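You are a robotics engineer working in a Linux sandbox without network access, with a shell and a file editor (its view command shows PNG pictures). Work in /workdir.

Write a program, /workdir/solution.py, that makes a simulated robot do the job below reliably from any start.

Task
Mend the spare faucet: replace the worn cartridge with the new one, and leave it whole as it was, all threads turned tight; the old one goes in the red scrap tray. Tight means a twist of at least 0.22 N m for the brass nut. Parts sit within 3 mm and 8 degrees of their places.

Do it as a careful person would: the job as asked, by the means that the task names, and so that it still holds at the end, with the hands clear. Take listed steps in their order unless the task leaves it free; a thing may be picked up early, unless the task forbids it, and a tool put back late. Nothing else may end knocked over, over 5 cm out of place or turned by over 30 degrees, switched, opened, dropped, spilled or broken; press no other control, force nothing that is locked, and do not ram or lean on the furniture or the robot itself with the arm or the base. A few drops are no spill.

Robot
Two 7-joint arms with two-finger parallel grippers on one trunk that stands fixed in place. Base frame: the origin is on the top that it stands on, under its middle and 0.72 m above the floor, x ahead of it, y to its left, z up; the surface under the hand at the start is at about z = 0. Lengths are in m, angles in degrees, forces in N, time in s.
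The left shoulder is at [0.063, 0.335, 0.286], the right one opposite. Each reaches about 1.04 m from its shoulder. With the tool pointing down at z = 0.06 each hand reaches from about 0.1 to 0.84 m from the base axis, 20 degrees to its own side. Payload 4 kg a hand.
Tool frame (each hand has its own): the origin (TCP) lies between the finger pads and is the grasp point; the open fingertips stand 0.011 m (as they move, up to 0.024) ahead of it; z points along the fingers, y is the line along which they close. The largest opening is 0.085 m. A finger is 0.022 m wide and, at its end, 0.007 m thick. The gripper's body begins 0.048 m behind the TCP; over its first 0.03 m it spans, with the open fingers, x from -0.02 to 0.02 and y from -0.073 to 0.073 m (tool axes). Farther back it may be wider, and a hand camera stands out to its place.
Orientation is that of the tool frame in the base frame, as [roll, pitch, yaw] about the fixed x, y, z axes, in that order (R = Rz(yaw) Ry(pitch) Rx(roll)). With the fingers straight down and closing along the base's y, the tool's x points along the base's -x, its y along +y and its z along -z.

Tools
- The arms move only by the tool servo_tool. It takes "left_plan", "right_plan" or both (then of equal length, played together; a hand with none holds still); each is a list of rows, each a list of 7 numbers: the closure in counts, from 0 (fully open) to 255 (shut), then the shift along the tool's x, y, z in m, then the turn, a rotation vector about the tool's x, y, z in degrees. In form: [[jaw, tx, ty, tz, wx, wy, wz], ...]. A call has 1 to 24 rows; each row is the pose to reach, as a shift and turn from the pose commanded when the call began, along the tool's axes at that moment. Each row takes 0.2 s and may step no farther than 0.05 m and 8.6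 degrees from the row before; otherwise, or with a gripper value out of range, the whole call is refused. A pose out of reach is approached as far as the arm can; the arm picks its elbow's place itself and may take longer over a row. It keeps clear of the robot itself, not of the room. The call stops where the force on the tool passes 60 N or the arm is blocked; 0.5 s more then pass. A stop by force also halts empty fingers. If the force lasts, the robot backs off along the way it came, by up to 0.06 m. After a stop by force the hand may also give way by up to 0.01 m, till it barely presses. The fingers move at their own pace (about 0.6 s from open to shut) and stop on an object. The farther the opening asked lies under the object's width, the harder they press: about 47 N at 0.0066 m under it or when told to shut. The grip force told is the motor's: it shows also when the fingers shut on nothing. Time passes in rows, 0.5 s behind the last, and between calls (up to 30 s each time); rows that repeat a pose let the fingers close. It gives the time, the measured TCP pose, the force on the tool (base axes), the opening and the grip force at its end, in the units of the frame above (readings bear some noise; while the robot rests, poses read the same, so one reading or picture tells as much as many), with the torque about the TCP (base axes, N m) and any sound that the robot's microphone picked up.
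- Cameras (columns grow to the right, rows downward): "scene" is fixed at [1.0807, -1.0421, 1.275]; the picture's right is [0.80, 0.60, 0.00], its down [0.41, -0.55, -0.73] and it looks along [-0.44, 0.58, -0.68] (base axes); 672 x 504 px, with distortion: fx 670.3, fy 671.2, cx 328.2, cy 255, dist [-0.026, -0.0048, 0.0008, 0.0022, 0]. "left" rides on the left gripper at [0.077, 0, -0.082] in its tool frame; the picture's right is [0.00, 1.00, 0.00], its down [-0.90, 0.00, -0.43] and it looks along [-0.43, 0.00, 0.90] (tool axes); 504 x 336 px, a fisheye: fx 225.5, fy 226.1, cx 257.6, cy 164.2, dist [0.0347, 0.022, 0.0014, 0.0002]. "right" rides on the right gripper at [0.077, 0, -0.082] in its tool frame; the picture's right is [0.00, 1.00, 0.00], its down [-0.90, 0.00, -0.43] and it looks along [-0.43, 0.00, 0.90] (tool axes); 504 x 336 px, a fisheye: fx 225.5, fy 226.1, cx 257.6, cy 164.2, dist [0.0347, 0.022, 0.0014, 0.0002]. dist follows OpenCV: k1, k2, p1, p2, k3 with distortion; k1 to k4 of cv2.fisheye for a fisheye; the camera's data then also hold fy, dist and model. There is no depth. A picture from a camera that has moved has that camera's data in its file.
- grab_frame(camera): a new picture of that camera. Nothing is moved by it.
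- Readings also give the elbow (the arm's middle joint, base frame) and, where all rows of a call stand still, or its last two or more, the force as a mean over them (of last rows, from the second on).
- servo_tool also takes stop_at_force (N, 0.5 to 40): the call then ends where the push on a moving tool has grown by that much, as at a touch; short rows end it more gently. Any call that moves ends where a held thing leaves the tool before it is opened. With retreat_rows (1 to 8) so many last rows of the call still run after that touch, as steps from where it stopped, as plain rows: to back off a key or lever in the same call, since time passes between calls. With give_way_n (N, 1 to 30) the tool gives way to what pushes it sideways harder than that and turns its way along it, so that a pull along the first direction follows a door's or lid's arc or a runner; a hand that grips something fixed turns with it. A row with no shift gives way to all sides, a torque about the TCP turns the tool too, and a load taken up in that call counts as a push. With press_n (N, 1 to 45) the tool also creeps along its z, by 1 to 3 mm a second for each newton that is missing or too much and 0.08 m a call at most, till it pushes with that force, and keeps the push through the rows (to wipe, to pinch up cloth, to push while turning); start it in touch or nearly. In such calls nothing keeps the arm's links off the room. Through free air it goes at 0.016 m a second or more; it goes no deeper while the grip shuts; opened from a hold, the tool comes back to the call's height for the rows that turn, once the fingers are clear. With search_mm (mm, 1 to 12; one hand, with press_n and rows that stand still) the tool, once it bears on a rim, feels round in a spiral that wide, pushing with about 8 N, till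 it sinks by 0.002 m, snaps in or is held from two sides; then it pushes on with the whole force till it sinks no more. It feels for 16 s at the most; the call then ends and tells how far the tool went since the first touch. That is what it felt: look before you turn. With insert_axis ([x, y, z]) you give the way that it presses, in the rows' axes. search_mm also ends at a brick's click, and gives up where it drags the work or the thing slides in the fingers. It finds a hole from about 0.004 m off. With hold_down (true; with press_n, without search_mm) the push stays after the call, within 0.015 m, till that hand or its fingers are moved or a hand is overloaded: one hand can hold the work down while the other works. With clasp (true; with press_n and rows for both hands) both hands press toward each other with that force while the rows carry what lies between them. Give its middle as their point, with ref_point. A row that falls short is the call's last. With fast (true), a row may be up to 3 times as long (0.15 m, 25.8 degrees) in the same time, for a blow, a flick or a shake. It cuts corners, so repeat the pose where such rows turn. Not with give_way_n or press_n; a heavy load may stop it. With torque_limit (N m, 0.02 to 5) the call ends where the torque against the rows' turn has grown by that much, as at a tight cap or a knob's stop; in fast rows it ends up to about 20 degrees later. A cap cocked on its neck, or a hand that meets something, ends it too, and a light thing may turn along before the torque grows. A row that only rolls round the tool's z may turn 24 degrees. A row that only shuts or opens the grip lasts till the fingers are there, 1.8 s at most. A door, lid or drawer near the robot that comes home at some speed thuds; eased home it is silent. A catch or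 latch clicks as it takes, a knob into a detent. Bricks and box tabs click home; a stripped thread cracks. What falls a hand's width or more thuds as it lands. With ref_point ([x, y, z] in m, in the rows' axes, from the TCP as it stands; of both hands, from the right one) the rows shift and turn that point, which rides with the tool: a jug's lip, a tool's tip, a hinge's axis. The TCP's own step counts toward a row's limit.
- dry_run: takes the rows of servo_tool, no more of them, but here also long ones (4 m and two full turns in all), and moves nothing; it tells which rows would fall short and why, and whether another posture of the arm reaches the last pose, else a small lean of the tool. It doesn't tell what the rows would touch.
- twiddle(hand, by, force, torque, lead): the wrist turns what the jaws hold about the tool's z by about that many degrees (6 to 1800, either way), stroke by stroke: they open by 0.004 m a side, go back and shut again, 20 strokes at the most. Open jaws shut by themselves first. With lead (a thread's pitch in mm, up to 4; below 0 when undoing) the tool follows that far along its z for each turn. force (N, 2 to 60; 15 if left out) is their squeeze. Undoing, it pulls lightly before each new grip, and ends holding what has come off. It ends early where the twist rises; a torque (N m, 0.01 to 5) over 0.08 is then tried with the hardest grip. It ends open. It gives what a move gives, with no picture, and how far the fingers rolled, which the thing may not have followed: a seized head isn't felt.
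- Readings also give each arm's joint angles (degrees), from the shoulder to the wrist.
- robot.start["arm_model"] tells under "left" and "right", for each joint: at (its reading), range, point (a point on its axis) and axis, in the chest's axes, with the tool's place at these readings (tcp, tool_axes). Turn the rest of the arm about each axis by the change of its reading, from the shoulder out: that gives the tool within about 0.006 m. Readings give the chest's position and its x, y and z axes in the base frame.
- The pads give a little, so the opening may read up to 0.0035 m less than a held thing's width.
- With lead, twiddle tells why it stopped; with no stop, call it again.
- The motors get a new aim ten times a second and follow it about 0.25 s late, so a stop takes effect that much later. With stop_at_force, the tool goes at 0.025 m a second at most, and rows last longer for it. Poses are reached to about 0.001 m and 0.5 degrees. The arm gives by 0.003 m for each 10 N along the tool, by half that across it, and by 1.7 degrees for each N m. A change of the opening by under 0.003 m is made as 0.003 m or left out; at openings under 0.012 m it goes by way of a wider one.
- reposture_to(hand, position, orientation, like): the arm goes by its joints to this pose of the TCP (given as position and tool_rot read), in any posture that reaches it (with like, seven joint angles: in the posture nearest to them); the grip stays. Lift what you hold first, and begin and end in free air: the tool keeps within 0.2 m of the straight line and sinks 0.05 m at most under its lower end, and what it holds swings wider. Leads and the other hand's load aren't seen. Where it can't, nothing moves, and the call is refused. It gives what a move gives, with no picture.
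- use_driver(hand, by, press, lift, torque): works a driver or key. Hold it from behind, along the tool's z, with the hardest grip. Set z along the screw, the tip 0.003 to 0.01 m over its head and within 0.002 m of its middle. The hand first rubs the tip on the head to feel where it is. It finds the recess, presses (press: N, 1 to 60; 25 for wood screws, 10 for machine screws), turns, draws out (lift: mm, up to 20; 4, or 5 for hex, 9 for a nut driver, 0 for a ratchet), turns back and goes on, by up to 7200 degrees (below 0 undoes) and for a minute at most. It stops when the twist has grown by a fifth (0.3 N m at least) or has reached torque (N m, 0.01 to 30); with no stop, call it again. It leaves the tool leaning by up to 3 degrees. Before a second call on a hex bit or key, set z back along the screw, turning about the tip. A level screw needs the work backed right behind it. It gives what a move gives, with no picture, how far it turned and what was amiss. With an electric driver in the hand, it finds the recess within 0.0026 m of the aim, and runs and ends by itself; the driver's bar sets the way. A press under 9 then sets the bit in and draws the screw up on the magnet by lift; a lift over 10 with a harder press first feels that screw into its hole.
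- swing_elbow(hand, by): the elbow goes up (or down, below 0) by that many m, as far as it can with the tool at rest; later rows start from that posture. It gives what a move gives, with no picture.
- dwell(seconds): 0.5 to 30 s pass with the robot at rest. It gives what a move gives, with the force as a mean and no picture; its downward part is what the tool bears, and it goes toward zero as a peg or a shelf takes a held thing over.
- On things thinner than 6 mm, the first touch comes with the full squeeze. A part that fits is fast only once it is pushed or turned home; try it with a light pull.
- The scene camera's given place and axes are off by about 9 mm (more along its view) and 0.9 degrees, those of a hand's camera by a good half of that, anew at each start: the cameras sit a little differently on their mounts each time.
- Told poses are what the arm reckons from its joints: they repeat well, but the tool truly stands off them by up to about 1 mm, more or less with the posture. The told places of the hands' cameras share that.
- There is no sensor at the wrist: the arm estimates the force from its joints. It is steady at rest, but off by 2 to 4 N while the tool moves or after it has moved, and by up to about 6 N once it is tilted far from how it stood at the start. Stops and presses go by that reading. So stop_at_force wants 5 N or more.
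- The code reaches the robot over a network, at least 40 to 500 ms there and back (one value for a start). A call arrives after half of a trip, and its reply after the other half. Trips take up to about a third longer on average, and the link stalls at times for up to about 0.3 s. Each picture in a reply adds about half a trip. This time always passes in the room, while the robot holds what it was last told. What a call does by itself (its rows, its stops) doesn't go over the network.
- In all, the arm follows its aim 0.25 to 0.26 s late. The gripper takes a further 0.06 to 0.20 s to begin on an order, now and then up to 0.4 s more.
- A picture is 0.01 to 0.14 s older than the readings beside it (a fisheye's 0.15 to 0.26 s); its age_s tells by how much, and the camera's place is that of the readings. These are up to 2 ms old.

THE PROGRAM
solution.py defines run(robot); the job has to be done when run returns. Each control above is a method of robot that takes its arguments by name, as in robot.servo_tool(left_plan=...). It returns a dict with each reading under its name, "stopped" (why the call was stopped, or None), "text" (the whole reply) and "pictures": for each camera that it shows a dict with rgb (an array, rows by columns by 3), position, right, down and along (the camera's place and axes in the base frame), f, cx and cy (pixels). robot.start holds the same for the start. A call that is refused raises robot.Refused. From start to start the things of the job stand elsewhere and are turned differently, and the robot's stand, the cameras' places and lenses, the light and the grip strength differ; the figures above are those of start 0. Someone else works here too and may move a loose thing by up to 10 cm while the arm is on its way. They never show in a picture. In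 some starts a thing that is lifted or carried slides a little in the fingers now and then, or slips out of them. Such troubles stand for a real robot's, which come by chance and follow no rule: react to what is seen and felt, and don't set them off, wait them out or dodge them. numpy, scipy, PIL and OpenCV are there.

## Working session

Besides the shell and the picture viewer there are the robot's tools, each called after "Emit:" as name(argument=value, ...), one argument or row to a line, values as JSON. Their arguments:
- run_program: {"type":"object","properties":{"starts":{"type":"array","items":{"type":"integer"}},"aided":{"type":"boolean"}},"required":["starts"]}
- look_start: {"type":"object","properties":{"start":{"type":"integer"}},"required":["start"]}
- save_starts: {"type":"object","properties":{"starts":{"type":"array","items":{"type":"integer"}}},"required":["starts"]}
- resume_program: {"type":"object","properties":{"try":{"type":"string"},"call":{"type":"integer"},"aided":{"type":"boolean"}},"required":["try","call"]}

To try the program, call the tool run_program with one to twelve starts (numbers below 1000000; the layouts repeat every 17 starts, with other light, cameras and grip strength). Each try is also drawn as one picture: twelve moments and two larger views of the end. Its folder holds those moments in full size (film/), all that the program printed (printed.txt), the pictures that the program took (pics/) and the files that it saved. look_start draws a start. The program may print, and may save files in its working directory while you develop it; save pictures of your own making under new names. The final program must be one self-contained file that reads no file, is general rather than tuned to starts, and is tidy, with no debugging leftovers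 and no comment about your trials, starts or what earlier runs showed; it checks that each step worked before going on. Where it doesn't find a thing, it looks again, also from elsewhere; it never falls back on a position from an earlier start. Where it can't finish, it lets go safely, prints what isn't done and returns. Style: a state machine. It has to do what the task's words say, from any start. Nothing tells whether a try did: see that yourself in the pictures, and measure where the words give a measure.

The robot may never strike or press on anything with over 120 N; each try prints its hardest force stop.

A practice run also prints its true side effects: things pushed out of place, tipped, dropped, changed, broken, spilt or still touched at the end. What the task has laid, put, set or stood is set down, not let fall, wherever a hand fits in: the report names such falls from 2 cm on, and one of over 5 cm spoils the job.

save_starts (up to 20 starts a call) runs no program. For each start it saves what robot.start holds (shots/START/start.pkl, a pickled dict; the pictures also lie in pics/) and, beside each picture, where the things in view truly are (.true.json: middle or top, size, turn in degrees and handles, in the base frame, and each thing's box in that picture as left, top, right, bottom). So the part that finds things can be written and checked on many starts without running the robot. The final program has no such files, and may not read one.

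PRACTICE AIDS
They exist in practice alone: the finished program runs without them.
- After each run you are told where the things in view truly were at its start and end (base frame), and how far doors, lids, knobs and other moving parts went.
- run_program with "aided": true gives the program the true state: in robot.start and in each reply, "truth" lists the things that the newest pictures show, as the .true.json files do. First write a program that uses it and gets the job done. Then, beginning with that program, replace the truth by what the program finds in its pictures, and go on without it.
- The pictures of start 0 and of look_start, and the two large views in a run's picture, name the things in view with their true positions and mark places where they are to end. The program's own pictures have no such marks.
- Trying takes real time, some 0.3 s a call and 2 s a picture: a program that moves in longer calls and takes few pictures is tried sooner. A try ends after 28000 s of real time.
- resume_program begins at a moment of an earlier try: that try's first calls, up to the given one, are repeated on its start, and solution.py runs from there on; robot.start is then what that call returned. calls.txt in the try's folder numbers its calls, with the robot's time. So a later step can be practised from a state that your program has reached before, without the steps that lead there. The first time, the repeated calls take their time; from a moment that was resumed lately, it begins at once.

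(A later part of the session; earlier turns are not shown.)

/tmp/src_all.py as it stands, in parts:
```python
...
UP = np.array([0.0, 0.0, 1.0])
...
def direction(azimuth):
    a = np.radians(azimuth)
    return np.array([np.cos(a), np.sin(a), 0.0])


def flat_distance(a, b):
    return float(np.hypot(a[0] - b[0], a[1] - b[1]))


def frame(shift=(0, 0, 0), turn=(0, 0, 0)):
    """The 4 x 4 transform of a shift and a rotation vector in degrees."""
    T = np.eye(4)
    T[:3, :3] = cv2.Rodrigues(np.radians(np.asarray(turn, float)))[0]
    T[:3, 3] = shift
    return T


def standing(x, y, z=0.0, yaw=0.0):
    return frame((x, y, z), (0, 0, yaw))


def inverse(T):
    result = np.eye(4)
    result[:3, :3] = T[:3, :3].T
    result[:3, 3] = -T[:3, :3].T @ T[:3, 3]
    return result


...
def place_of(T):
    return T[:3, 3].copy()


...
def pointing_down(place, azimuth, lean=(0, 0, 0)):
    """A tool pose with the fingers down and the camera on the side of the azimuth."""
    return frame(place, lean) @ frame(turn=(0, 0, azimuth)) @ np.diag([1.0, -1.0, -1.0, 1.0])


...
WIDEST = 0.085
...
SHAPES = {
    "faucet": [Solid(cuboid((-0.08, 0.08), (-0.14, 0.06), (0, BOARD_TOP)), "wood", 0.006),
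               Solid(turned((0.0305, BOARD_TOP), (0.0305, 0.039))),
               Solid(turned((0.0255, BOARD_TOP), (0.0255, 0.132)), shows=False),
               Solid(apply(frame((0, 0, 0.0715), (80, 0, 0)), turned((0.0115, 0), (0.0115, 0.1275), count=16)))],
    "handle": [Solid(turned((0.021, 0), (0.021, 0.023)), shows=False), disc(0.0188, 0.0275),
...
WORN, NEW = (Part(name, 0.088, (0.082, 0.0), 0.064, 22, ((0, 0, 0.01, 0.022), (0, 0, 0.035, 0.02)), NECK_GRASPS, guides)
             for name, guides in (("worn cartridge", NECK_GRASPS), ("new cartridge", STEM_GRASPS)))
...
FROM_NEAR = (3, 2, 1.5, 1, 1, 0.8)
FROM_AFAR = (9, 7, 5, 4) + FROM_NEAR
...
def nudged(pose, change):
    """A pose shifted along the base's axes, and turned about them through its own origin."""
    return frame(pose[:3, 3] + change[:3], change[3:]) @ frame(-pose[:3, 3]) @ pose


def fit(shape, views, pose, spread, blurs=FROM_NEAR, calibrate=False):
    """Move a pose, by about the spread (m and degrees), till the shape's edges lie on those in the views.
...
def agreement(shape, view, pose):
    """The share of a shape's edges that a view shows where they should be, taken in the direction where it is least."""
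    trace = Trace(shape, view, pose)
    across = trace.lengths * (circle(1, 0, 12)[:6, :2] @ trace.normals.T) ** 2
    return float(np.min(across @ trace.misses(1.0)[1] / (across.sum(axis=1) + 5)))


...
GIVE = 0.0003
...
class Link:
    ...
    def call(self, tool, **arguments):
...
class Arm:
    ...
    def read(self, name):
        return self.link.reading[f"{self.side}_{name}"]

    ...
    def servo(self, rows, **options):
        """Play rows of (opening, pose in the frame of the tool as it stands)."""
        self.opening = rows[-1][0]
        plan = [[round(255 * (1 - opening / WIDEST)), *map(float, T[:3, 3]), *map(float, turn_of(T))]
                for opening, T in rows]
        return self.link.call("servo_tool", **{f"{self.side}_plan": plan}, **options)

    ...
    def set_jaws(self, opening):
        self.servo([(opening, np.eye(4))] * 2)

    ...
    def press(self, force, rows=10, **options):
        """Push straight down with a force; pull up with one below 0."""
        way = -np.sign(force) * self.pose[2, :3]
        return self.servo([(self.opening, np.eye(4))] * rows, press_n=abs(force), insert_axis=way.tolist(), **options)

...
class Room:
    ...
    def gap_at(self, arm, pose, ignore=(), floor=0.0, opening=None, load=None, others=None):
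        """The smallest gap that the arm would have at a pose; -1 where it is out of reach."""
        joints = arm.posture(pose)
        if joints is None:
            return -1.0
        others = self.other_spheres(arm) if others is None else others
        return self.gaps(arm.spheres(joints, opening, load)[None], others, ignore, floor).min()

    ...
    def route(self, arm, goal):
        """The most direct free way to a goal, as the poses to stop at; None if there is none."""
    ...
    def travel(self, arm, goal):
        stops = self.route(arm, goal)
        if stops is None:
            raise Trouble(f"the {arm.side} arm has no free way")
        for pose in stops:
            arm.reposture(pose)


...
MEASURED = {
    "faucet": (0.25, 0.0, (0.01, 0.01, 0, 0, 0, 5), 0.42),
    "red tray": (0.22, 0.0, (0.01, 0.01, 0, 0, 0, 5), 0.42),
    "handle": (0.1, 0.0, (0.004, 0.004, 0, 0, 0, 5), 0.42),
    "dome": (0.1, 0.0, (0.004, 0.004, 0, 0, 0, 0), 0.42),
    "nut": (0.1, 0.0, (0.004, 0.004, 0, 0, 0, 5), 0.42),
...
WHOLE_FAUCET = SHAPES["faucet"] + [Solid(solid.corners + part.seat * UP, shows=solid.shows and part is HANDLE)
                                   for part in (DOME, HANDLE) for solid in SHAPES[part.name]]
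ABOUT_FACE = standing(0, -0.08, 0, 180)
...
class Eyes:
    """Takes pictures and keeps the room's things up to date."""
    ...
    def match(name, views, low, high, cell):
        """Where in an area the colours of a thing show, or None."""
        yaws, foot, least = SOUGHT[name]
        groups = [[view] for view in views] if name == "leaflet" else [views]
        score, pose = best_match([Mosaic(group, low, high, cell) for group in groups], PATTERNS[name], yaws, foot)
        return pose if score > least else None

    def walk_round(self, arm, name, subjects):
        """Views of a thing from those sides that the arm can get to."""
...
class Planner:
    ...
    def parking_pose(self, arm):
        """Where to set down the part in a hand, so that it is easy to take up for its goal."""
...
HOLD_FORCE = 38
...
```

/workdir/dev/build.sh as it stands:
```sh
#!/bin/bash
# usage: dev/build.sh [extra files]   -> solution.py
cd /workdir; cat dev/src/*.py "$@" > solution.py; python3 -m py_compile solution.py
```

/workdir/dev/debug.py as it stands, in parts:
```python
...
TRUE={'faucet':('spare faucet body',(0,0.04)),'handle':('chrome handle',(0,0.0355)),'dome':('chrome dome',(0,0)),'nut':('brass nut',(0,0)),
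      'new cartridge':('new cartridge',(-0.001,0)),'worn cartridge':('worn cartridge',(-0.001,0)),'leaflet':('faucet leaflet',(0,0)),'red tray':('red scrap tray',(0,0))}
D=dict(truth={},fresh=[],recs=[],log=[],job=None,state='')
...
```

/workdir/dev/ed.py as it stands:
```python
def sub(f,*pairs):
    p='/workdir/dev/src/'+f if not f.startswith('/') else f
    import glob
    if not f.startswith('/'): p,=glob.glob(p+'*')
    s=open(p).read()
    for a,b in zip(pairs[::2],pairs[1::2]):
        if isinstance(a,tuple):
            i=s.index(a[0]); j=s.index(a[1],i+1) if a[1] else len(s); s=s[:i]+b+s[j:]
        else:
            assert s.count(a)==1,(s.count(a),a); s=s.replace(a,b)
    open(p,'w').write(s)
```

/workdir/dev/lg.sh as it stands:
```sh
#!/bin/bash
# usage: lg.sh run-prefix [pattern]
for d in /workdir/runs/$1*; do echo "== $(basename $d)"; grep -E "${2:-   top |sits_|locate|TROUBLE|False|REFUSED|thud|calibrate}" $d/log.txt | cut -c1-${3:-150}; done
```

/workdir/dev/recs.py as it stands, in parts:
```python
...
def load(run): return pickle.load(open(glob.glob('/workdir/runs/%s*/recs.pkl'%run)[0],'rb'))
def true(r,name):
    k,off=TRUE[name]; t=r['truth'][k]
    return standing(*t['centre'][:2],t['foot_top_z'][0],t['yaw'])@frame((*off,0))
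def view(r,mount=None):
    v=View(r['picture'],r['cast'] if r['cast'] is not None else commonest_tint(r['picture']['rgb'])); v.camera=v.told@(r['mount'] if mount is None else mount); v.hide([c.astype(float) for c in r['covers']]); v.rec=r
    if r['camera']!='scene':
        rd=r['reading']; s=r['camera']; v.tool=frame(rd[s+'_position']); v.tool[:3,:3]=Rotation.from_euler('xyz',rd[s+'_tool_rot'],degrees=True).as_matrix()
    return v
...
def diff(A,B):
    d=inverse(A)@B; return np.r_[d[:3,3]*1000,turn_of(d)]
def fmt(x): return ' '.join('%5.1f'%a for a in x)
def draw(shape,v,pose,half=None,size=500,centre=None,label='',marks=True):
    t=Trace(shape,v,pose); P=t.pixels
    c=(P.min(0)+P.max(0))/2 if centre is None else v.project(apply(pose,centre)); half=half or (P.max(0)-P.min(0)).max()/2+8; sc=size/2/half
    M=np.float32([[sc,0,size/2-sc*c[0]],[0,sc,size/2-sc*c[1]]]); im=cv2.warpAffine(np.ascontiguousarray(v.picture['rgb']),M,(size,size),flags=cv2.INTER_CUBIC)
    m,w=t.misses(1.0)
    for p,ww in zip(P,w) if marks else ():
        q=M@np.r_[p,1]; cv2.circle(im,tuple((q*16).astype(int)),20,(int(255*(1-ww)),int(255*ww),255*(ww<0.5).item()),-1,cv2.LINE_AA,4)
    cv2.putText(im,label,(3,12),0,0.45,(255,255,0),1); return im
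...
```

```bash
cd /workdir; cat dev/tools.py | head -40; python3 - <<'E'
import sys; sys.path.insert(0,'dev')
from recs import *
R=load('038_start144')
ims=[]
vs=[view(r) for r in R[7:11]]
T=true(R[8],'faucet')
T=fit(WHOLE_FAUCET,vs,T,(0.002,0.002,0,0,0,1),calibrate=True)
for v in vs: ims.append(draw(WHOLE_FAUCET,v,T,size=420,label='%.2f'%agreement(WHOLE_FAUCET,v,T)))
R=load('038_start145')
vs=[view(r) for r in R[39:43]]
T=true(R[42],'new cartridge'); S=SHAPES['new cartridge']
print(R[42]['truth']['new cartridge'])
for v in vs: ims.append(draw(S,v,T,size=420,half=70,label='%.2f'%agreement(S,v,T)))
from PIL import Image
Image.fromarray(np.vstack([np.hstack(ims[:4]),np.hstack(ims[4:])])).save('/tmp/a.png')
E
```

```text
import pickle,glob,json,numpy as np,cv2
from PIL import Image
from scipy.spatial.transform import Rotation
def cam(pic):
    T=np.eye(4); T[:3,:3]=np.c_[pic['right'],pic['down'],pic['along']]; T[:3,3]=pic['position']; return T
def proj(pic,P,T=None):
    T=cam(pic) if T is None else T
    c=(np.asarray(P,float)-T[:3,3])@T[:3,:3]; k=pic['dist']
    if pic['model']=='fisheye':
        r=np.hypot(c[...,0],c[...,1])+1e-12; th=np.arctan2(r,c[...,2]); t2=th*th
        s=th*(1+t2*(k[0]+t2*(k[1]+t2*(k[2]+t2*k[3]))))/r; x,y=c[...,0]*s,c[...,1]*s
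    else:
        x,y=c[...,0]/c[...,2],c[...,1]/c[...,2]; r2=x*x+y*y; s=1+r2*(k[0]+r2*k[1])
        x,y=x*s+2*k[2]*x*y+k[3]*(r2+2*x*x),y*s+k[2]*(r2+2*y*y)+2*k[3]*x*y
    return np.stack([pic['f']*x+pic['cx'],pic['fy']*y+pic['cy']],-1)
def canvas(pic,sc): return cv2.resize(np.ascontiguousarray(pic['rgb']),None,fx=sc,fy=sc,interpolation=cv2.INTER_CUBIC)
def px(uv,sc): return tuple(int(round((a+0.5)*sc-0.5)) for a in uv)
def spheres(im,pic,S,sc,col=(0,255,0)):
    for s in S:
        d=s[:3]-pic['position']; 
        if d@pic['along']<0.02: continue
        a=np.cross(d,[0.1,0.2,1]); a/=np.linalg.norm(a); b=np.cross(d,a); b/=np.linalg.norm(b)
        t=np.linspace(0,2*np.pi,24)[:,None]
        uv=proj(pic,s[:3]+s[3]*(np.cos(t)*a+np.sin(t)*b))
        cv2.polylines(im,[np.array([px(u,sc) for u in uv])],True,col,1)
def lines(im,pic,P,sc,col=(0,255,0)):
    P=np.array(P,float); Q=np.concatenate([np.linspace(a,b,12) for a,b in zip(P[:-1],P[1:])])
    cv2.polylines(im,[np.array([px(u,sc) for u in proj(pic,Q)])],False,col,1)
def sheet(ims,cols,out):
    H=max(i.shape[0] for i in ims); W=max(i.shape[1] for i in ims)
    ims=[cv2.copyMakeBorder(i,0,H-i.shape[0],0,W-i.shape[1],0) for i in ims]
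    while len(ims)%cols: ims.append(np.zeros_like(ims[0]))
    Image.fromarray(np.vstack([np.hstack(ims[i:i+cols]) for i in range(0,len(ims),cols)])).save(out)
def shot(s):
    d=pickle.load(open(f'/workdir/shots/{s}/start.pkl','rb')); tr={}
    for f in glob.glob(f'/workdir/shots/{s}/pics/*.true.json'):
        j=json.load(open(f))
        for t in (j if isinstance(j,list) else j['things']): tr[t['name']]=t
    return d,tr
{'name': 'new cartridge', 'centre': [0.186, 0.199, 0.045], 'size': [0.037, 0.035, 0.082], 'yaw': -120.0, 'tilt': 0, 'foot_top_z': [0.004, 0.086]}
```

View /tmp/a.png

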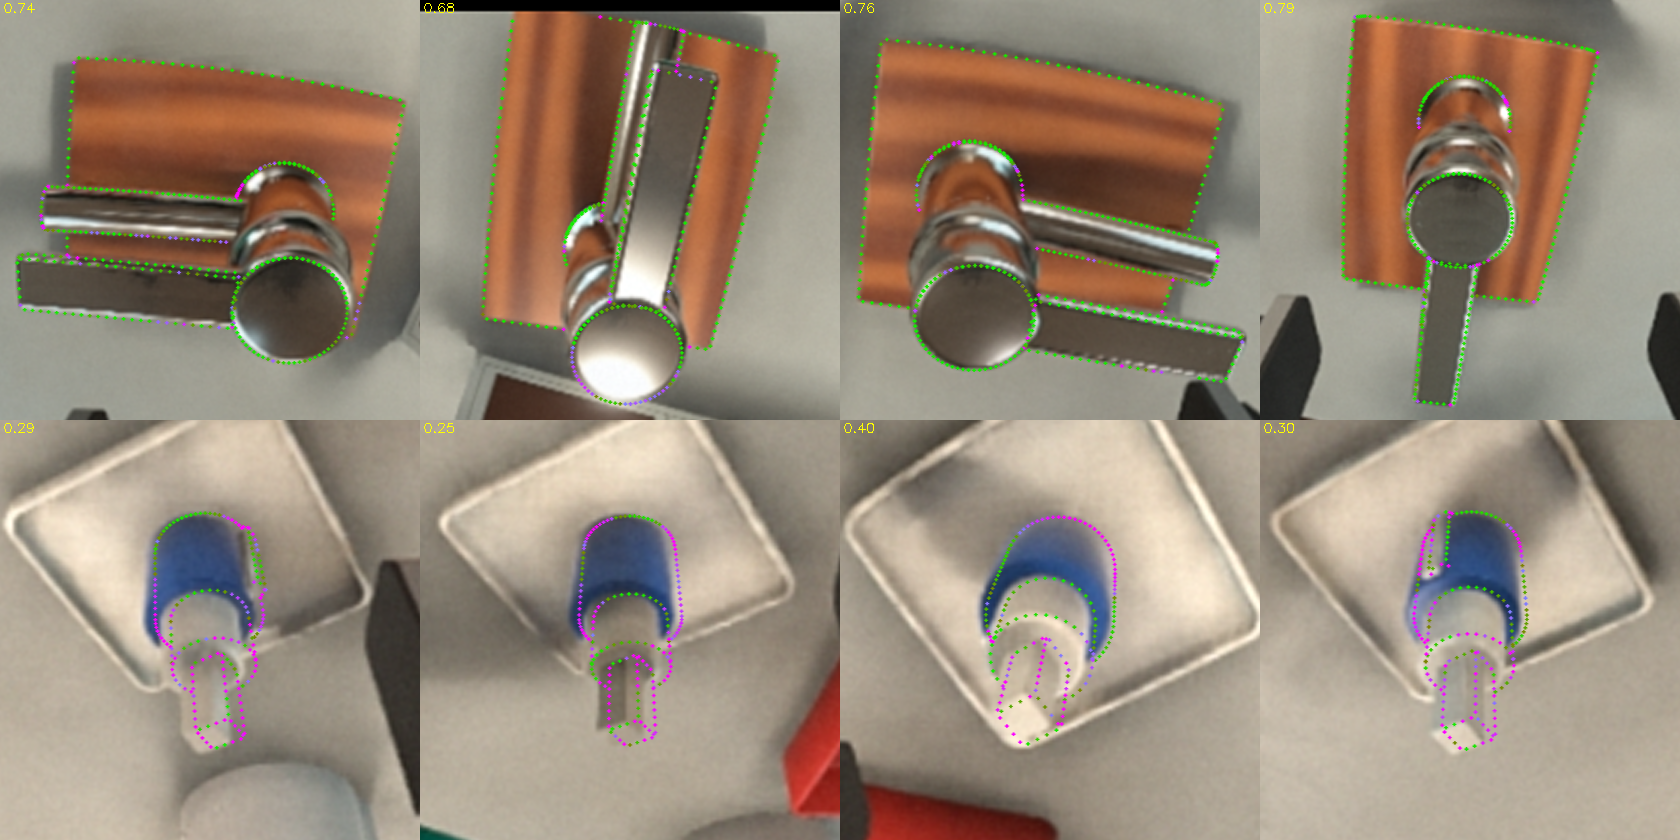

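```bash
cd /workdir; python3 - <<'E'
import sys; sys.path.insert(0,'dev')
from ed import sub
sub('40_',"""    state = np.zeros(len(units))

    def placed(view, values):
        change = values @ units
        return nudged(pose, change[:6]), view.told @ frame(change[6:9], change[9:]) if calibrate else view.camera
""","""    state = np.zeros(len(units))
    cameras = {view: view.camera for view in views}

    def placed(view, values):
        change = values @ units
        return nudged(pose, change[:6]), cameras[view] @ frame(change[6:9], change[9:])
""")
E
cat > /tmp/t.py <<'E'
import sys; sys.path.insert(0,'/workdir/dev')
from recs import *
spread=MEASURED['faucet'][2]
for run in ('038_start144','038_start145','038_start136','038_start141','035_start138','035_start142'):
    R=load(run); rs=[r for r in R if r['tag']=='choose_worker'][:4]
    vs=[view(r,np.eye(4)) for r in rs]; aim=rs[0]['things']['faucet']
    board=Eyes.match('faucet',vs[-1:],aim[:2,3]-0.31,aim[:2,3]+0.31,0.005)
    board=fit(WHOLE_FAUCET[:1],vs,board,spread,FROM_AFAR,calibrate=True)
    m0=diff(vs[0].told,vs[0].camera)
    pose=max(board,board@ABOUT_FACE,key=lambda T:sum(agreement(WHOLE_FAUCET[1:],v,fit(WHOLE_FAUCET,[v],T,spread)) for v in vs))
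    pose=fit(WHOLE_FAUCET,vs,pose,spread,calibrate=True)
    print(run,fmt(diff(true(rs[1],'faucet'),pose)),np.round([agreement(WHOLE_FAUCET,v,pose) for v in vs],2))
    print('   board',fmt(m0),'\n   new  ',fmt(diff(vs[0].told,vs[0].camera)),'\n   old  ',fmt(diff(np.eye(4),R[-1]['mount'])))
    pose=fit(WHOLE_FAUCET,vs,pose,spread,calibrate=True); print('   again',fmt(diff(vs[0].told,vs[0].camera)),np.round([agreement(WHOLE_FAUCET,v,pose) for v in vs],2))
E
python3 /tmp/t.py; dev/lg.sh 038_start145 'calibrate|locate' 150
```

```text
038_start144   0.3   0.0   0.0   0.0   0.0  -0.1 [0.68 0.78 0.76 0.79]
   board  -1.1   2.4  10.0  -0.5  -0.0   0.3 
   new    -2.3   2.9   9.6  -0.5   0.1   0.7 
   old    -2.3   1.6   9.4  -0.6   0.2  -0.0
   again  -2.3   2.9   9.6  -0.5  -0.0   1.1 [0.68 0.78 0.77 0.8 ]
038_start145  -0.7   0.7   0.0   0.0   0.0   0.0 [0.67 0.78 0.75 0.76]
   board   6.2   1.4   2.3  -0.1   0.3   0.0 
   new     5.9  -1.5   1.9  -0.7   0.4   0.1 
   old     3.0  -2.1   1.4  -0.8   0.8   0.7
   again   6.2  -1.9   1.8  -0.7   0.3  -0.0 [0.68 0.77 0.75 0.75]
038_start136   1.1   0.8   0.0   0.0   0.0   0.1 [0.79 0.65 0.86 0.76]
   board   0.9  -0.6   6.1   0.5  -0.1  -0.3 
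   new     0.6  -2.0   5.8   0.2   0.0  -0.5 
   old     0.5  -1.5   6.0   0.3   0.0  -0.3
   again   0.2  -2.2   5.8   0.2   0.2  -0.8 [0.8  0.64 0.86 0.76]
038_start141  -1.0   0.4   0.0   0.0   0.0  -0.9 [0.69 0.76 0.75 0.72]
   board  -3.9   2.2  -0.1   0.1   0.1   0.1 
   new    -3.2   0.3  -0.5  -0.2  -0.1   0.4 
   old    -1.4   0.7  -0.6  -0.2  -0.4   0.1
   again  -2.8   0.1  -0.7  -0.3  -0.2   0.6 [0.7  0.76 0.75 0.72]
035_start138   0.1  -0.4   0.0   0.0   0.0   0.3 [0.75 0.81 0.74 0.69]
   board   2.3   3.1  -2.1   0.3   0.2   0.0 
   new     2.3   2.3  -1.7   0.2   0.3  -0.1 
   old     0.7   1.3  -2.5  -0.0   0.5   0.1
   again   2.1   2.2  -1.7   0.2   0.3  -0.2 [0.75 0.81 0.74 0.69]
035_start142   0.4   0.9   0.0   0.0   0.0  -0.6 [0.83 0.73 0.76 0.78]
   board  -0.7  -0.8 -10.1  -0.3   0.3   0.1 
   new    -0.8  -0.3  -9.7  -0.2   0.4  -0.0 
   old    -1.0   0.4  -9.2  -0.0   0.4   0.0
   again  -1.0  -0.2  -9.6  -0.2   0.4  -0.1 [0.83 0.73 0.76 0.78]
== 038_start145
  73.5   calibrate right err[0.1 0.7 0.0|-0.4] ag 0.61 0.72 0.71 0.75 0.68 0.75 0.73 0.73
 515.2   locate faucet 4 err[-0.6 -0.2 0.0|-0.7] ag 0.73 0.81 0.77 0.74 rec 31
 545.8   locate new cartridge 4 NONE ag 0.40 0.50 0.23 0.14 rec 35
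 579.6   locate new cartridge 4 NONE ag 0.41 0.53 0.20 0.13 rec 39
 613.5   locate new cartridge 4 NONE ag 0.46 0.42 0.19 0.16 rec 43
 647.4   locate new cartridge 4 NONE ag 0.43 0.45 0.21 0.16 rec 47
 681.2   locate new cartridge 4 NONE ag 0.42 0.49 0.19 0.18 rec 51
 715.0   locate new cartridge 4 NONE ag 0.39 0.49 0.20 0.18 rec 55
```

```bash
cd /workdir; cat > /tmp/t.py <<'E'
import sys; sys.path.insert(0,'/workdir/dev')
from recs import *
spread=MEASURED['faucet'][2]
for run in ('038_start145','035_start138','035_start142','035_start143'):
    R=load(run); rs=[r for r in R if r['tag']=='choose_worker'][:4]
    vs=[view(r,np.eye(4)) for r in rs]; aim=rs[0]['things']['faucet']
    board=Eyes.match('faucet',vs[-1:],aim[:2,3]-0.31,aim[:2,3]+0.31,0.005)
    board=fit(WHOLE_FAUCET[:1],vs,board,spread,FROM_AFAR,calibrate=True)
    pose=max(board,board@ABOUT_FACE,key=lambda T:sum(agreement(WHOLE_FAUCET[1:],v,fit(WHOLE_FAUCET,[v],T,spread)) for v in vs))
    mounts={'old':R[-1]['mount']}
    for k in('new','again'):
        pose=fit(WHOLE_FAUCET,vs,pose,spread,calibrate=True); mounts[k]=inverse(vs[0].told)@vs[0].camera
    print(run)
    for name in('new cartridge','nut','dome','handle'):
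        rr=[r for r in R if r['tag']=='fetch' and r['subjects']==(name,)][:4]
        if len(rr)<4: continue
        out=[]
        for k,m in mounts.items():
            v=[view(r,m) for r in rr]; T=true(rr[1],name); P=fit(SHAPES[name],v,T,MEASURED[name][2])
            singles=[diff(P,fit(SHAPES[name],[x],P,(0.003,0.003,0,0,0,0)))[:2] for x in v]
            out.append('%s %s ag %s sc %.1f'%(k,fmt(diff(T,P)[:2]),np.round([agreement(SHAPES[name],x,P) for x in v],2),np.linalg.norm(singles,axis=1).mean()))
        print('  %-6s'%name[:6],' | '.join(out))
E
python3 /tmp/t.py
```

```text
038_start145
  new ca old   0.7  -0.9 ag [0.27 0.3  0.55 0.25] sc 2.6 | new  -0.4  -0.0 ag [0.61 0.62 0.61 0.62] sc 0.4 | again  -0.4  -0.1 ag [0.61 0.65 0.62 0.63] sc 0.2
035_start138
  new ca old   0.5   0.0 ag [0.54 0.48 0.56 0.53] sc 1.1 | new   0.5  -0.5 ag [0.55 0.55 0.6  0.53] sc 0.2 | again   0.5  -0.6 ag [0.55 0.56 0.6  0.52] sc 0.2
  nut    old  -1.1  -0.0 ag [0.48 0.7  0.67 0.7 ] sc 1.2 | new  -1.1  -0.1 ag [0.54 0.74 0.7  0.72] sc 0.8 | again  -1.1  -0.1 ag [0.54 0.74 0.7  0.73] sc 0.7
  dome   old   0.6  -1.3 ag [0.77 0.68 0.66 0.72] sc 1.1 | new   0.4  -1.5 ag [0.8  0.73 0.77 0.8 ] sc 0.2 | again   0.4  -1.5 ag [0.8  0.73 0.77 0.8 ] sc 0.2
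  handle old  -0.6   0.2 ag [0.74 0.74 0.54 0.78] sc 0.9 | new  -0.1  -0.1 ag [0.79 0.69 0.55 0.78] sc 0.8 | again  -0.1  -0.1 ag [0.79 0.69 0.55 0.78] sc 0.8
035_start142
  nut    old   0.2   0.7 ag [0.55 0.73 0.72 0.72] sc 0.6 | new   0.2   0.7 ag [0.56 0.73 0.73 0.72] sc 0.3 | again   0.2   0.7 ag [0.56 0.73 0.73 0.72] sc 0.3
  dome   old  -0.3   0.3 ag [0.81 0.64 0.72 0.79] sc 0.3 | new  -0.3   0.3 ag [0.81 0.64 0.71 0.79] sc 0.3 | again  -0.3   0.3 ag [0.81 0.64 0.72 0.78] sc 0.3
  handle old   1.8   0.4 ag [0.72 0.71 0.7  0.82] sc 1.2 | new   1.7   0.3 ag [0.74 0.75 0.73 0.83] sc 0.9 | again   1.8   0.3 ag [0.74 0.74 0.72 0.83] sc 0.9
035_start143
```

```bash
cd /workdir; python3 - <<'E'
import sys; sys.path.insert(0,'dev')
from ed import sub
sub('70_',"pose = fit(WHOLE_FAUCET, views, pose, spread, calibrate=True)","pose = fit(WHOLE_FAUCET, views, pose, spread, FROM_NEAR * 2, calibrate=True)")
import glob,pickle
seen=set()
for f in sorted(glob.glob('runs/0[23]*/recs.pkl')):
    try: R=pickle.load(open(f,'rb'))
    except Exception as e: continue
    for r in R[-1:]:
        for k,t in r['truth'].items():
            if t.get('tilt',0)>20 and 'leaflet' not in k and (f,k) not in seen: seen.add((f,k)); print(f[5:17],t)
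E
ls runs/038_start141; tail -5 runs/038_start141/printed.txt; ls runs/038_start141/film
```

```text
025_start116 {'name': 'cordless screwdriver', 'centre': [0.449, 0.725, 0.161], 'size': [0.17, 0.042, 0.042], 'yaw': -45.0, 'tilt': 27, 'foot_top_z': [0.133, 0.189]}
calls.txt
film
film.png
log.txt
pics
printed.txt
recs.pkl
solution.py
states.pkl
park: the right arm was stopped: stopped in row 4 (right hand): the held thing left the tool; the commanded pose is now the measured one
t 202 calls 84 cpu 5 worker right troubles 1
00_0s.png
01_12s.png
02_36s.png
03_47s.png
04_69s.png
05_80s.png
06_102s.png
07_118s.png
08_143s.png
09_160s.png
10_190s.png
11_202s.png
```

```bash
cd /workdir; python3 - <<'E'
import sys; sys.path.insert(0,'dev')
from ed import sub
sub('50_',("    def press(self, force","    def ease_off"),'''    def press(self, force, rows=10, shift=(0, 0, 0), **options):
        """Push straight down with a force, or pull up with one below 0; the shift is along the base's axes."""
        axes = self.pose[:3, :3]
        return self.servo([(self.opening, frame(shift @ axes))] * rows, press_n=abs(force),
                          insert_axis=(-np.sign(force) * axes[2]).tolist(), **options)

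    def hold_down(self, force):
        """Keep a push up, and give way to the side till there is no load that would make the work creep."""
        sideways = np.zeros(3)
        for _ in range(5):
            self.press(force, shift=sideways * GIVE, hold_down=True)
            sideways = np.array(self.read("wrist_force")) * (1, 1, 0)
            if np.linalg.norm(sideways) < 2.5:
                return

''')
sub('90_',"holder.press(HOLD_FORCE, hold_down=True)","holder.hold_down(HOLD_FORCE)")
E
cat > dev/exp_drop.py <<'E'

def drop_and_look(job,rng):
    w=job.worker; part,grasp=w.held.part,w.held.grasp; room=job.room
    pose=job.planner.parking_pose(w); c=place_of(pose)
    tilt=rng.choice([0,65,90,90,115,115]); goal=None
    for t,z in product((tilt,90,65,0),(0.12,0.16,0.2,0.26,0.3)):
        for az in rng.permutation(np.arange(0,360,20)):
            T=pointing_down(c+z*UP,az,-t*direction(az+90))
            if room.gap_at(w,T)>0.015 and room.route(w,T): goal=T; break
        if goal is not None: break
    room.travel(w,goal); w.set_jaws(WIDEST); w.held=None; job.link.call('dwell',seconds=2)
    D['state']='over'; room.things[part.name]=standing(*c); old=MEASURED[part.name]; MEASURED[part.name]=(0.25,0.0)
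    job.eyes.walk_round(w,part.name,(part.name,)); MEASURED[part.name]=old
    tr=D['truth'][TRUE[part.name][0]]
    print(part.name,'t',t,'z',z,'->',tr['tilt'],tr['foot_top_z'],'%.2f'%flat_distance(c,tr['centre']))
    D['state']='near'; room.things[part.name]=standing(*tr['centre'][:2]); MEASURED[part.name]=(0.11,0.0)
    try: job.eyes.walk_round(w,part.name,(part.name,))
    except Trouble as e: print(e)
    MEASURED[part.name]=old
def experiment(job):
    rng=np.random.default_rng(int(abs(job.link.reading['left_position'][0])*1e4))
    state=job.survey
    while state:
        if job.worker.held:
            drop_and_look(job,rng); state=job.decide
            if job.to_place[0] is NEW: return
            if not job.to_remove: job.to_place.pop(0)
        state=state()
E
dev/build.sh dev/debug.py dev/exp_drop.py
```

```text
(no output)
```

Emit:
run_program(
  starts=[136,137,138,140,142,145],
  aided=true,
)

```text
start 136: the program ran to its end; ended at 475 s after 208 calls; force stops 0; side effects: fct body is still touched; fct nut is still touched; picture: runs/039_start136/film.png
truly, at the start (base frame, m): spare faucet body middle [0.559, -0.135, 0.066], turned -25.0 degrees; new cartridge middle [0.165, -0.122, 0.045], turned 6.0 degrees; chrome dome middle [0.576, -0.098, 0.143], turned -25.0 degrees; chrome handle middle [0.561, -0.13, 0.173], turned -25.0 degrees; fct scrap top [0.343, -0.167, 0.004], turned 87.0 degrees; faucet leaflet middle [0.364, 0.235, 0.133], turned -20.0 degrees; red scrap tray middle [0.343, -0.167, 0.018], turned 87.0 degrees
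truly, at the end (base frame, m): spare faucet body middle [0.575, -0.125, 0.066], turned -22.0 degrees; new cartridge middle [0.165, -0.122, 0.045], turned 6.0 degrees; brass nut middle [0.59, -0.088, 0.139], turned 98.0 degrees; chrome dome middle [0.394, -0.034, 0.011], turned -22.0 degrees; chrome handle middle [0.497, -0.245, 0.023], turned 168.0 degrees; worn cartridge middle [0.591, -0.088, 0.131], turned -20.0 degrees; fct scrap top [0.343, -0.167, 0.004], turned 87.0 degrees; red scrap tray middle [0.343, -0.167, 0.018], turned 87.0 degrees; faucet leaflet middle [0.364, 0.235, 0.133], turned -20.0 degrees; white spares tray middle [0.164, -0.123, 0.006], turned 6.0 degrees
truly, parts that move: first nail slides from 0 (shut) to 17 (open) mm: 0 at the start, 0 to 0 on the way, 0 at the end
handle t 0 z 0.12 -> 7 [0.0, 0.048] 0.05
dome t 65 z 0.12 -> 0 [0.0, 0.023] 0.07
ne 1761, in g
    def g(self,*a,**k): return f(old,self,*a,**k)
                               ~^^^^^^^^^^^^^^^^^
  File "solution.py", line 1805, in _
    try: return old(s)
                ~~~^^^
  File "solution.py", line 1473, in unscrew
    worker.unhindered(worker.roll(-STROKE, advance=-PITCH * STROKE / 360, torque_limit=1.2))
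    ~~~~~~~~~~~~~~~~~^^^^^^^^^^^^^^^^^^^^^^^^^^^^^^^^^^^^^^^^^^^^^^^^^^^^^^^^^^^^^^^^^^^^^^^
  File "solution.py", line 779, in unhindered
    raise Trouble(f"the {self.side} arm was stopped: {reply['stopped']}")
<run_path>.Trouble: the right arm was stopped: stopped in row 10 (right hand): the held thing left the tool; the commanded pose is now the measured one

t 475 calls 207 cpu 7 worker right troubles 0

start 137: the program ran to its end; ended at 781 s after 304 calls; force stops 0; side effects: none; picture: runs/039_start137/film.png
truly, at the start (base frame, m): spare faucet body middle [0.253, -0.237, 0.066], turned -57.0 degrees; new cartridge middle [0.18, 0.22, 0.045], turned -94.0 degrees; chrome dome middle [0.286, -0.215, 0.143], turned -57.0 degrees; chrome handle middle [0.257, -0.234, 0.173], turned -57.0 degrees; fct scrap top [0.158, 0.052, 0.004], turned -23.0 degrees; faucet leaflet middle [0.549, -0.047, 0.133], turned -78.0 degrees
truly, at the end (base frame, m): 
handle t 115 z 0.2 -> 176 [-0.008, 0.035] 0.03
solution.py:1851: UserWarning: Gimbal lock detected. Setting third angle to zero since it is not possible to uniquely determine all angles.
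  room.travel(w,goal); w.set_jaws(WIDEST); w.held=None; job.link.call('dwell',seconds=2)
dome t 90 z 0.12 -> 176 [0.001, 0.027] 0.05
nut t 115 z 0.2 -> 0 [0.124, 0.146] 0.27
worn cartridge t 0 z 0.12 -> 0 [0.088, 0.17] 0.26
e()
  File "solution.py", line 1761, in g
    def g(self,*a,**k): return f(old,self,*a,**k)
                               ~^^^^^^^^^^^^^^^^^
  File "solution.py", line 1805, in _
    try: return old(s)
                ~~~^^^
  File "solution.py", line 1514, in fetch
    self.eyes.study(worker, part.name)
    ~~~~~~~~~~~~~~~^^^^^^^^^^^^^^^^^^^
  File "solution.py", line 1141, in study
    pose = self.locate(name, self.walk_round(arm, name, (name,)))
                             ~~~~~~~~~~~~~~~^^^^^^^^^^^^^^^^^^^^
  File "solution.py", line 1090, in walk_round
    raise Trouble(f"the {arm.side} arm cannot look at the {name}")
<run_path>.Trouble: the right arm cannot look at the new cartridge

t 781 calls 301 cpu 16 worker right troubles 0

start 138: the program ran to its end; ended at 867 s after 363 calls; force stops 0; side effects: fct worn was dropped, not set down; fct new was dropped, not set down; fct nut was dropped, not set down; picture: runs/039_start138/film.png
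truly, at the start (base frame, m): spare faucet body middle [0.208, -0.155, 0.066], turned -86.0 degrees; new cartridge middle [0.171, 0.217, 0.045], turned -104.0 degrees; chrome dome middle [0.248, -0.153, 0.143], turned -86.0 degrees; chrome handle middle [0.212, -0.155, 0.173], turned -86.0 degrees; fct scrap top [0.136, 0.059, 0.004], turned -85.0 degrees; faucet leaflet middle [0.494, 0.084, 0.133], turned -105.0 degrees
truly, at the end (base frame, m): spare faucet body middle [0.208, -0.156, 0.066], turned -87.0 degrees; new cartridge middle [0.275, 0.046, 0.019], turned 8.0 degrees; brass nut middle [0.334, -0.192, 0.02], turned 93.0 degrees; chrome dome middle [0.29, -0.422, 0.011], turned 61.0 degrees; chrome handle middle [0.468, -0.269, 0.017], turned 34.0 degrees; worn cartridge middle [0.324, -0.33, 0.019], turned 136.0 degrees; fct scrap top [0.136, 0.059, 0.004], turned -85.0 degrees; red scrap tray middle [0.136, 0.059, 0.018], turned -85.0 degrees; faucet leaflet middle [0.494, 0.084, 0.133], turned -105.0 degrees; white spares tray middle [0.171, 0.218, 0.006], turned -104.0 degrees
handle t 0 z 0.12 -> 0 [0.0, 0.035] 0.04
dome t 115 z 0.2 -> 0 [0.0, 0.023] 0.14
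nut t 115 z 0.2 -> 97 [-0.01, 0.049] 0.11
worn cartridge t 115 z 0.2 -> 90 [-0.005, 0.043] 0.05
solution.py:1851: UserWarning: Gimbal lock detected. Setting third angle to zero since it is not possible to uniquely determine all angles.
  room.travel(w,goal); w.set_jaws(WIDEST); w.held=None; job.link.call('dwell',seconds=2)
new cartridge t 90 z 0.16 -> 90 [-0.005, 0.043] 0.02
t 867 calls 359 cpu 15 worker right troubles 0

start 140: the program ran to its end; ended at 812 s after 330 calls; force stops 0; side effects: fct lever on the floor; picture: runs/039_start140/film.png
truly, at the start (base frame, m): spare faucet body middle [0.249, 0.138, 0.066], turned -107.0 degrees; new cartridge middle [0.735, 0.121, 0.045], turned -159.0 degrees; chrome dome middle [0.288, 0.126, 0.143], turned -107.0 degrees; chrome handle middle [0.254, 0.137, 0.173], turned -107.0 degrees; fct scrap top [0.471, 0.165, 0.004], turned -90.0 degrees; faucet leaflet middle [0.441, -0.201, 0.133], turned 170.0 degrees; red scrap tray middle [0.471, 0.165, 0.018], turned -90.0 degrees
truly, at the end (base frame, m): 
handle t 115 z 0.2 -> 90 [-0.728, -0.61] 0.15
dome t 0 z 0.12 -> 180 [0.001, 0.023] 0.08
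nut t 65 z 0.12 -> 0 [0.124, 0.146] 0.17
solution.py:1851: UserWarning: Gimbal lock detected. Setting third angle to zero since it is not possible to uniquely determine all angles.
  room.travel(w,goal); w.set_jaws(WIDEST); w.held=None; job.link.call('dwell',seconds=2)
worn cartridge t 90 z 0.12 -> 0 [0.088, 0.17] 0.17
l last):
  File "solution.py", line 1834, in run
    if 'experiment' in globals(): experiment(job)
                                  ~~~~~~~~~~^^^^^
  File "solution.py", line 1868, in experiment
    state=state()
  File "solution.py", line 1761, in g
    def g(self,*a,**k): return f(old,self,*a,**k)
                               ~^^^^^^^^^^^^^^^^^
  File "solution.py", line 1805, in _
    try: return old(s)
                ~~~^^^
  File "solution.py", line 1519, in fetch
    self.expect(part.name, 0.004)
    ~~~~~~~~~~~^^^^^^^^^^^^^^^^^^
  File "solution.py", line 1660, in expect
    raise Trouble(f"the {name} is not in its place")
<run_path>.Trouble: the new cartridge is not in its place

t 811 calls 327 cpu 14 worker left troubles 0

start 142: the program ran to its end; ended at 925 s after 340 calls; force stops 0; side effects: fct worn was dropped, not set down; picture: runs/039_start142/film.png
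truly, at the start (base frame, m): spare faucet body middle [0.227, -0.124, 0.066], turned -137.0 degrees; new cartridge middle [0.189, 0.321, 0.045], turned -78.0 degrees; chrome dome middle [0.254, -0.153, 0.143], turned -137.0 degrees; chrome handle middle [0.23, -0.127, 0.173], turned -137.0 degrees; fct scrap top [0.155, 0.144, 0.004], turned -36.0 degrees; faucet leaflet middle [0.547, -0.01, 0.133], turned -76.0 degrees; red scrap tray middle [0.155, 0.144, 0.018], turned -36.0 degrees
truly, at the end (base frame, m): spare faucet body middle [0.228, -0.125, 0.066], turned -138.0 degrees; new cartridge middle [0.348, -0.03, 0.017], turned -133.0 degrees; brass nut middle [0.459, -0.401, 0.011], turned 149.0 degrees; chrome dome middle [0.435, -0.293, 0.011], turned 33.0 degrees; chrome handle middle [0.31, -0.289, 0.017], turned 132.0 degrees; worn cartridge middle [0.551, -0.316, 0.017], turned -50.0 degrees; fct scrap top [0.155, 0.144, 0.004], turned -36.0 degrees; faucet leaflet middle [0.547, -0.01, 0.133], turned -76.0 degrees; red scrap tray middle [0.155, 0.144, 0.018], turned -36.0 degrees; white spares tray middle [0.189, 0.322, 0.006], turned -78.0 degrees
handle t 115 z 0.2 -> 90 [-0.011, 0.044] 0.10
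solution.py:1851: UserWarning: Gimbal lock detected. Setting third angle to zero since it is not possible to uniquely determine all angles.
  room.travel(w,goal); w.set_jaws(WIDEST); w.held=None; job.link.call('dwell',seconds=2)
dome t 90 z 0.12 -> 0 [0.0, 0.023] 0.09
nut t 0 z 0.12 -> 0 [0.0, 0.022] 0.00
worn cartridge t 90 z 0.12 -> 90 [-0.009, 0.042] 0.03
new cartridge t 90 z 0.12 -> 90 [-0.008, 0.042] 0.03
t 924 calls 335 cpu 14 worker right troubles 0

start 145: the program ran to its end; ended at 150 s after 55 calls; force stops 0; side effects: fct body is still touched; fct lever is still touched; fct lever does not stay where it was left; picture: runs/039_start145/film.png
truly, at the start (base frame, m): spare faucet body middle [0.266, -0.196, 0.066], turned -67.0 degrees; new cartridge middle [0.186, 0.199, 0.045], turned -120.0 degrees; chrome dome middle [0.303, -0.18, 0.143], turned -67.0 degrees; chrome handle middle [0.27, -0.194, 0.173], turned -67.0 degrees; fct scrap top [0.186, 0.023, 0.004], turned -161.0 degrees; faucet leaflet middle [0.565, -0.052, 0.133], turned -96.0 degrees
truly, at the end (base frame, m): spare faucet body middle [0.266, -0.196, 0.066], turned -67.0 degrees; new cartridge middle [0.186, 0.199, 0.045], turned -120.0 degrees; chrome dome middle [0.303, -0.181, 0.143], turned -67.0 degrees; chrome handle middle [0.412, -0.203, 0.055], turned 24.0 degrees; worn cartridge middle [0.303, -0.182, 0.129], turned -67.0 degrees; fct scrap top [0.186, 0.023, 0.004], turned -161.0 degrees; red scrap tray middle [0.186, 0.023, 0.018], turned -161.0 degrees; faucet leaflet middle [0.565, -0.052, 0.133], turned -96.0 degrees; white spares tray middle [0.187, 0.2, 0.006], turned -120.0 degrees
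771, in reposture
    self.unhindered(self.link.call("reposture_to", hand=self.side, position=pose[:3, 3].tolist(),
    ~~~~~~~~~~~~~~~^^^^^^^^^^^^^^^^^^^^^^^^^^^^^^^^^^^^^^^^^^^^^^^^^^^^^^^^^^^^^^^^^^^^^^^^^^^^^^
                                   orientation=angles.tolist(), like=(goal * JOINT_SIGNS[self.side]).tolist()))
                                   ^^^^^^^^^^^^^^^^^^^^^^^^^^^^^^^^^^^^^^^^^^^^^^^^^^^^^^^^^^^^^^^^^^^^^^^^^^^^
  File "solution.py", line 779, in unhindered
    raise Trouble(f"the {self.side} arm was stopped: {reply['stopped']}")
<run_path>.Trouble: the right arm was stopped: stopped (right hand): the held thing left the tool; the commanded pose is now the measured one

t 149 calls 55 cpu 5 worker right troubles 0
```

```bash
cd /workdir; grep -E "press_n': 38|TROUBLE|confirm|^ *[0-9.]+ [A-Z_]+ n" runs/039_start136/log.txt | cut -c1-170; tail -32 runs/039_start136/log.txt | cut -c1-170
```

```text
   0.0 SURVEY n 0 cpu 0
  52.8 CHOOSE_WORKER n 15 cpu 3
  79.8 HOLD_BOARD n 23 cpu 4
  88.0   confirm faucet True err[1.2 0.8 0.0|0.0] ag 0.79 rec 11
  98.1   confirm faucet True err[1.2 0.8 0.0|0.0] ag 0.82 rec 12
 106.1      #32 servo l {'press_n': 38} [0.5559, -0.0669, 0.049] az 125.0 F [-9.0, 8.0, 37.0] Mz -0.01 w 0.0857  
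 108.7      #33 servo l {'press_n': 38} [0.5559, -0.0668, 0.049] az 125.0 F [-5.0, 5.0, 39.0] Mz -0.06 w 0.0857  
 111.2      #34 servo l {'press_n': 38} [0.5558, -0.0668, 0.049] az 125.0 F [-3.0, 3.0, 39.0] Mz 0.1 w 0.0857  
 113.8      #35 servo l {'press_n': 38} [0.5558, -0.0668, 0.049] az 124.9 F [-1.0, 1.0, 38.0] Mz 0.04 w 0.0857  
 113.8 TAKE_OFF n 35 cpu 4
 119.1   confirm faucet True err[1.2 0.8 0.0|0.0] ag 0.81 rec 13
 126.5 PULL_OFF n 41 cpu 5
 130.8   confirm faucet True err[1.2 0.8 0.0|0.0] ag 0.75 rec 14
 229.6 TAKE_OFF n 81 cpu 5
 237.0   confirm faucet True err[0.3 0.3 0.0|0.0] ag 0.76 rec 23
 246.7 PULL_OFF n 88 cpu 5
 251.9   confirm faucet True err[0.3 0.3 0.0|0.0] ag 0.76 rec 24
 322.0 TAKE_OFF n 123 cpu 7
 337.2   confirm faucet True err[0.3 0.3 0.0|0.0] ag 0.77 rec 31
 347.3 UNSCREW n 132 cpu 7
 351.2   confirm faucet True err[0.3 0.3 0.0|0.0] ag 0.76 rec 32
 474.9   TROUBLE the right arm was stopped: stopped in row 10 (right hand): the held thing left the tool; the commanded pose is now the measured one
 421.9      #177 servo r  [0.5784, -0.1015, 0.1621] az 95.3 F [0.0, -0.0, 0.0] Mz -0.01 w 0.0524  
 424.4      #178 servo r  [0.5763, -0.0989, 0.1619] az -25.0 F [0.0, -2.0, 1.0] Mz -0.11 w 0.0524  
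 425.8      #179 servo r  [0.577, -0.0986, 0.1611] az -24.7 F [-0.0, -2.0, 1.0] Mz -0.03 w 0.0524  
 427.2      #180 servo r  [0.5776, -0.0992, 0.1609] az -24.8 F [-2.0, -3.0, 1.0] Mz -0.03 w 0.0357  
 429.7      #181 servo r {'torque_limit': 1.2} [0.5783, -0.1008, 0.1614] az 95.0 F [-0.0, -4.0, 0.0] Mz -0.11 w 0.0357  
 430.7      #182 servo r  [0.5783, -0.1007, 0.1615] az 95.0 F [1.0, -2.0, -5.0] Mz -0.06 w 0.0357  
 431.7      #183 servo r  [0.5783, -0.1007, 0.1614] az 95.1 F [0.0, -3.0, 0.0] Mz -0.08 w 0.0357  
 433.5      #184 servo r  [0.5782, -0.1006, 0.1615] az 95.1 F [1.0, -0.0, -0.0] Mz -0.08 w 0.0524  
 436.0      #185 servo r  [0.5775, -0.0987, 0.1611] az -25.0 F [1.0, -1.0, 0.0] Mz -0.04 w 0.0524  
 437.7      #186 servo r  [0.5773, -0.0991, 0.1621] az -24.6 F [-2.0, -3.0, 2.0] Mz -0.07 w 0.0357  
 440.3      #187 servo r {'torque_limit': 1.2} [0.5783, -0.1008, 0.1626] az 95.2 F [0.0, -4.0, 2.0] Mz -0.12 w 0.0357  
 441.2      #188 servo r  [0.5783, -0.1008, 0.1626] az 95.2 F [2.0, -3.0, -5.0] Mz -0.11 w 0.0357  
 442.2      #189 servo r  [0.5783, -0.1008, 0.1626] az 95.2 F [-0.0, -4.0, 1.0] Mz -0.11 w 0.0357  
 443.6      #190 servo r  [0.5776, -0.0987, 0.1619] az 95.2 F [0.0, -1.0, 2.0] Mz -0.11 w 0.0524  
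 446.1      #191 servo r  [0.5779, -0.0983, 0.162] az -25.0 F [0.0, -1.0, 1.0] Mz -0.05 w 0.0524  
 447.5      #192 servo r  [0.5774, -0.0992, 0.162] az -25.0 F [-1.0, -3.0, 3.0] Mz -0.1 w 0.0357  
 450.3      #193 servo r {'torque_limit': 1.2} [0.5785, -0.1003, 0.1627] az 95.3 F [-0.0, -6.0, 2.0] Mz -0.12 w 0.0357  
 451.2      #194 servo r  [0.5781, -0.0993, 0.1656] az 95.3 F [0.0, -4.0, -1.0] Mz -0.21 w 0.0357  
 452.2      #195 servo r  [0.5784, -0.0997, 0.1647] az 95.4 F [-1.0, -5.0, 4.0] Mz -0.12 w 0.0357  
 454.0      #196 servo r  [0.5782, -0.0997, 0.1649] az 95.4 F [0.0, -2.0, 1.0] Mz -0.13 w 0.0524  
 456.6      #197 servo r  [0.5773, -0.0982, 0.1623] az -24.8 F [1.0, -1.0, 1.0] Mz -0.06 w 0.0524  
 458.7      #198 servo r  [0.5775, -0.0989, 0.1625] az -24.7 F [-0.0, -1.0, 1.0] Mz -0.1 w 0.0357  
 461.4      #199 servo r {'torque_limit': 1.2} [0.5785, -0.1006, 0.1635] az 95.6 F [-0.0, -4.0, 1.0] Mz -0.06 w 0.0357  
 462.4      #200 servo r  [0.578, -0.0997, 0.1671] az 95.3 F [1.0, -4.0, -2.0] Mz -0.13 w 0.0357  
 463.3      #201 servo r  [0.5781, -0.0995, 0.1644] az 95.3 F [-0.0, -4.0, 1.0] Mz 0.1 w 0.0357  
 464.5      #202 servo r  [0.5772, -0.0984, 0.1638] az 95.3 F [0.0, 0.0, 2.0] Mz 0.01 w 0.0527  
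 467.1      #203 servo r  [0.5771, -0.0981, 0.164] az -24.8 F [0.0, -2.0, 0.0] Mz 0.01 w 0.0527  
 468.4      #204 servo r  [0.5771, -0.0989, 0.1618] az -24.9 F [1.0, -0.0, 1.0] Mz 0.02 w 0.0527  
 469.8      #205 servo r  [0.5777, -0.0989, 0.1629] az -24.9 F [1.0, -0.0, 1.0] Mz 0.01 w 0.0527  
 471.1      #206 servo r  [0.5773, -0.0989, 0.1638] az -25.0 F [-2.0, -2.0, 2.0] Mz -0.02 w 0.0357  
 474.9      #207 servo r {'torque_limit': 1.2} [0.5752, -0.1137, 0.1635] az 94.3 F [-2.0, -2.0, 1.0] Mz -0.03 w 0.0  STOP in row 10 (right hand): the held thing left the 
 474.9   TROUBLE the right arm was stopped: stopped in row 10 (right hand): the held thing left the tool; the commanded pose is now the measured one
```

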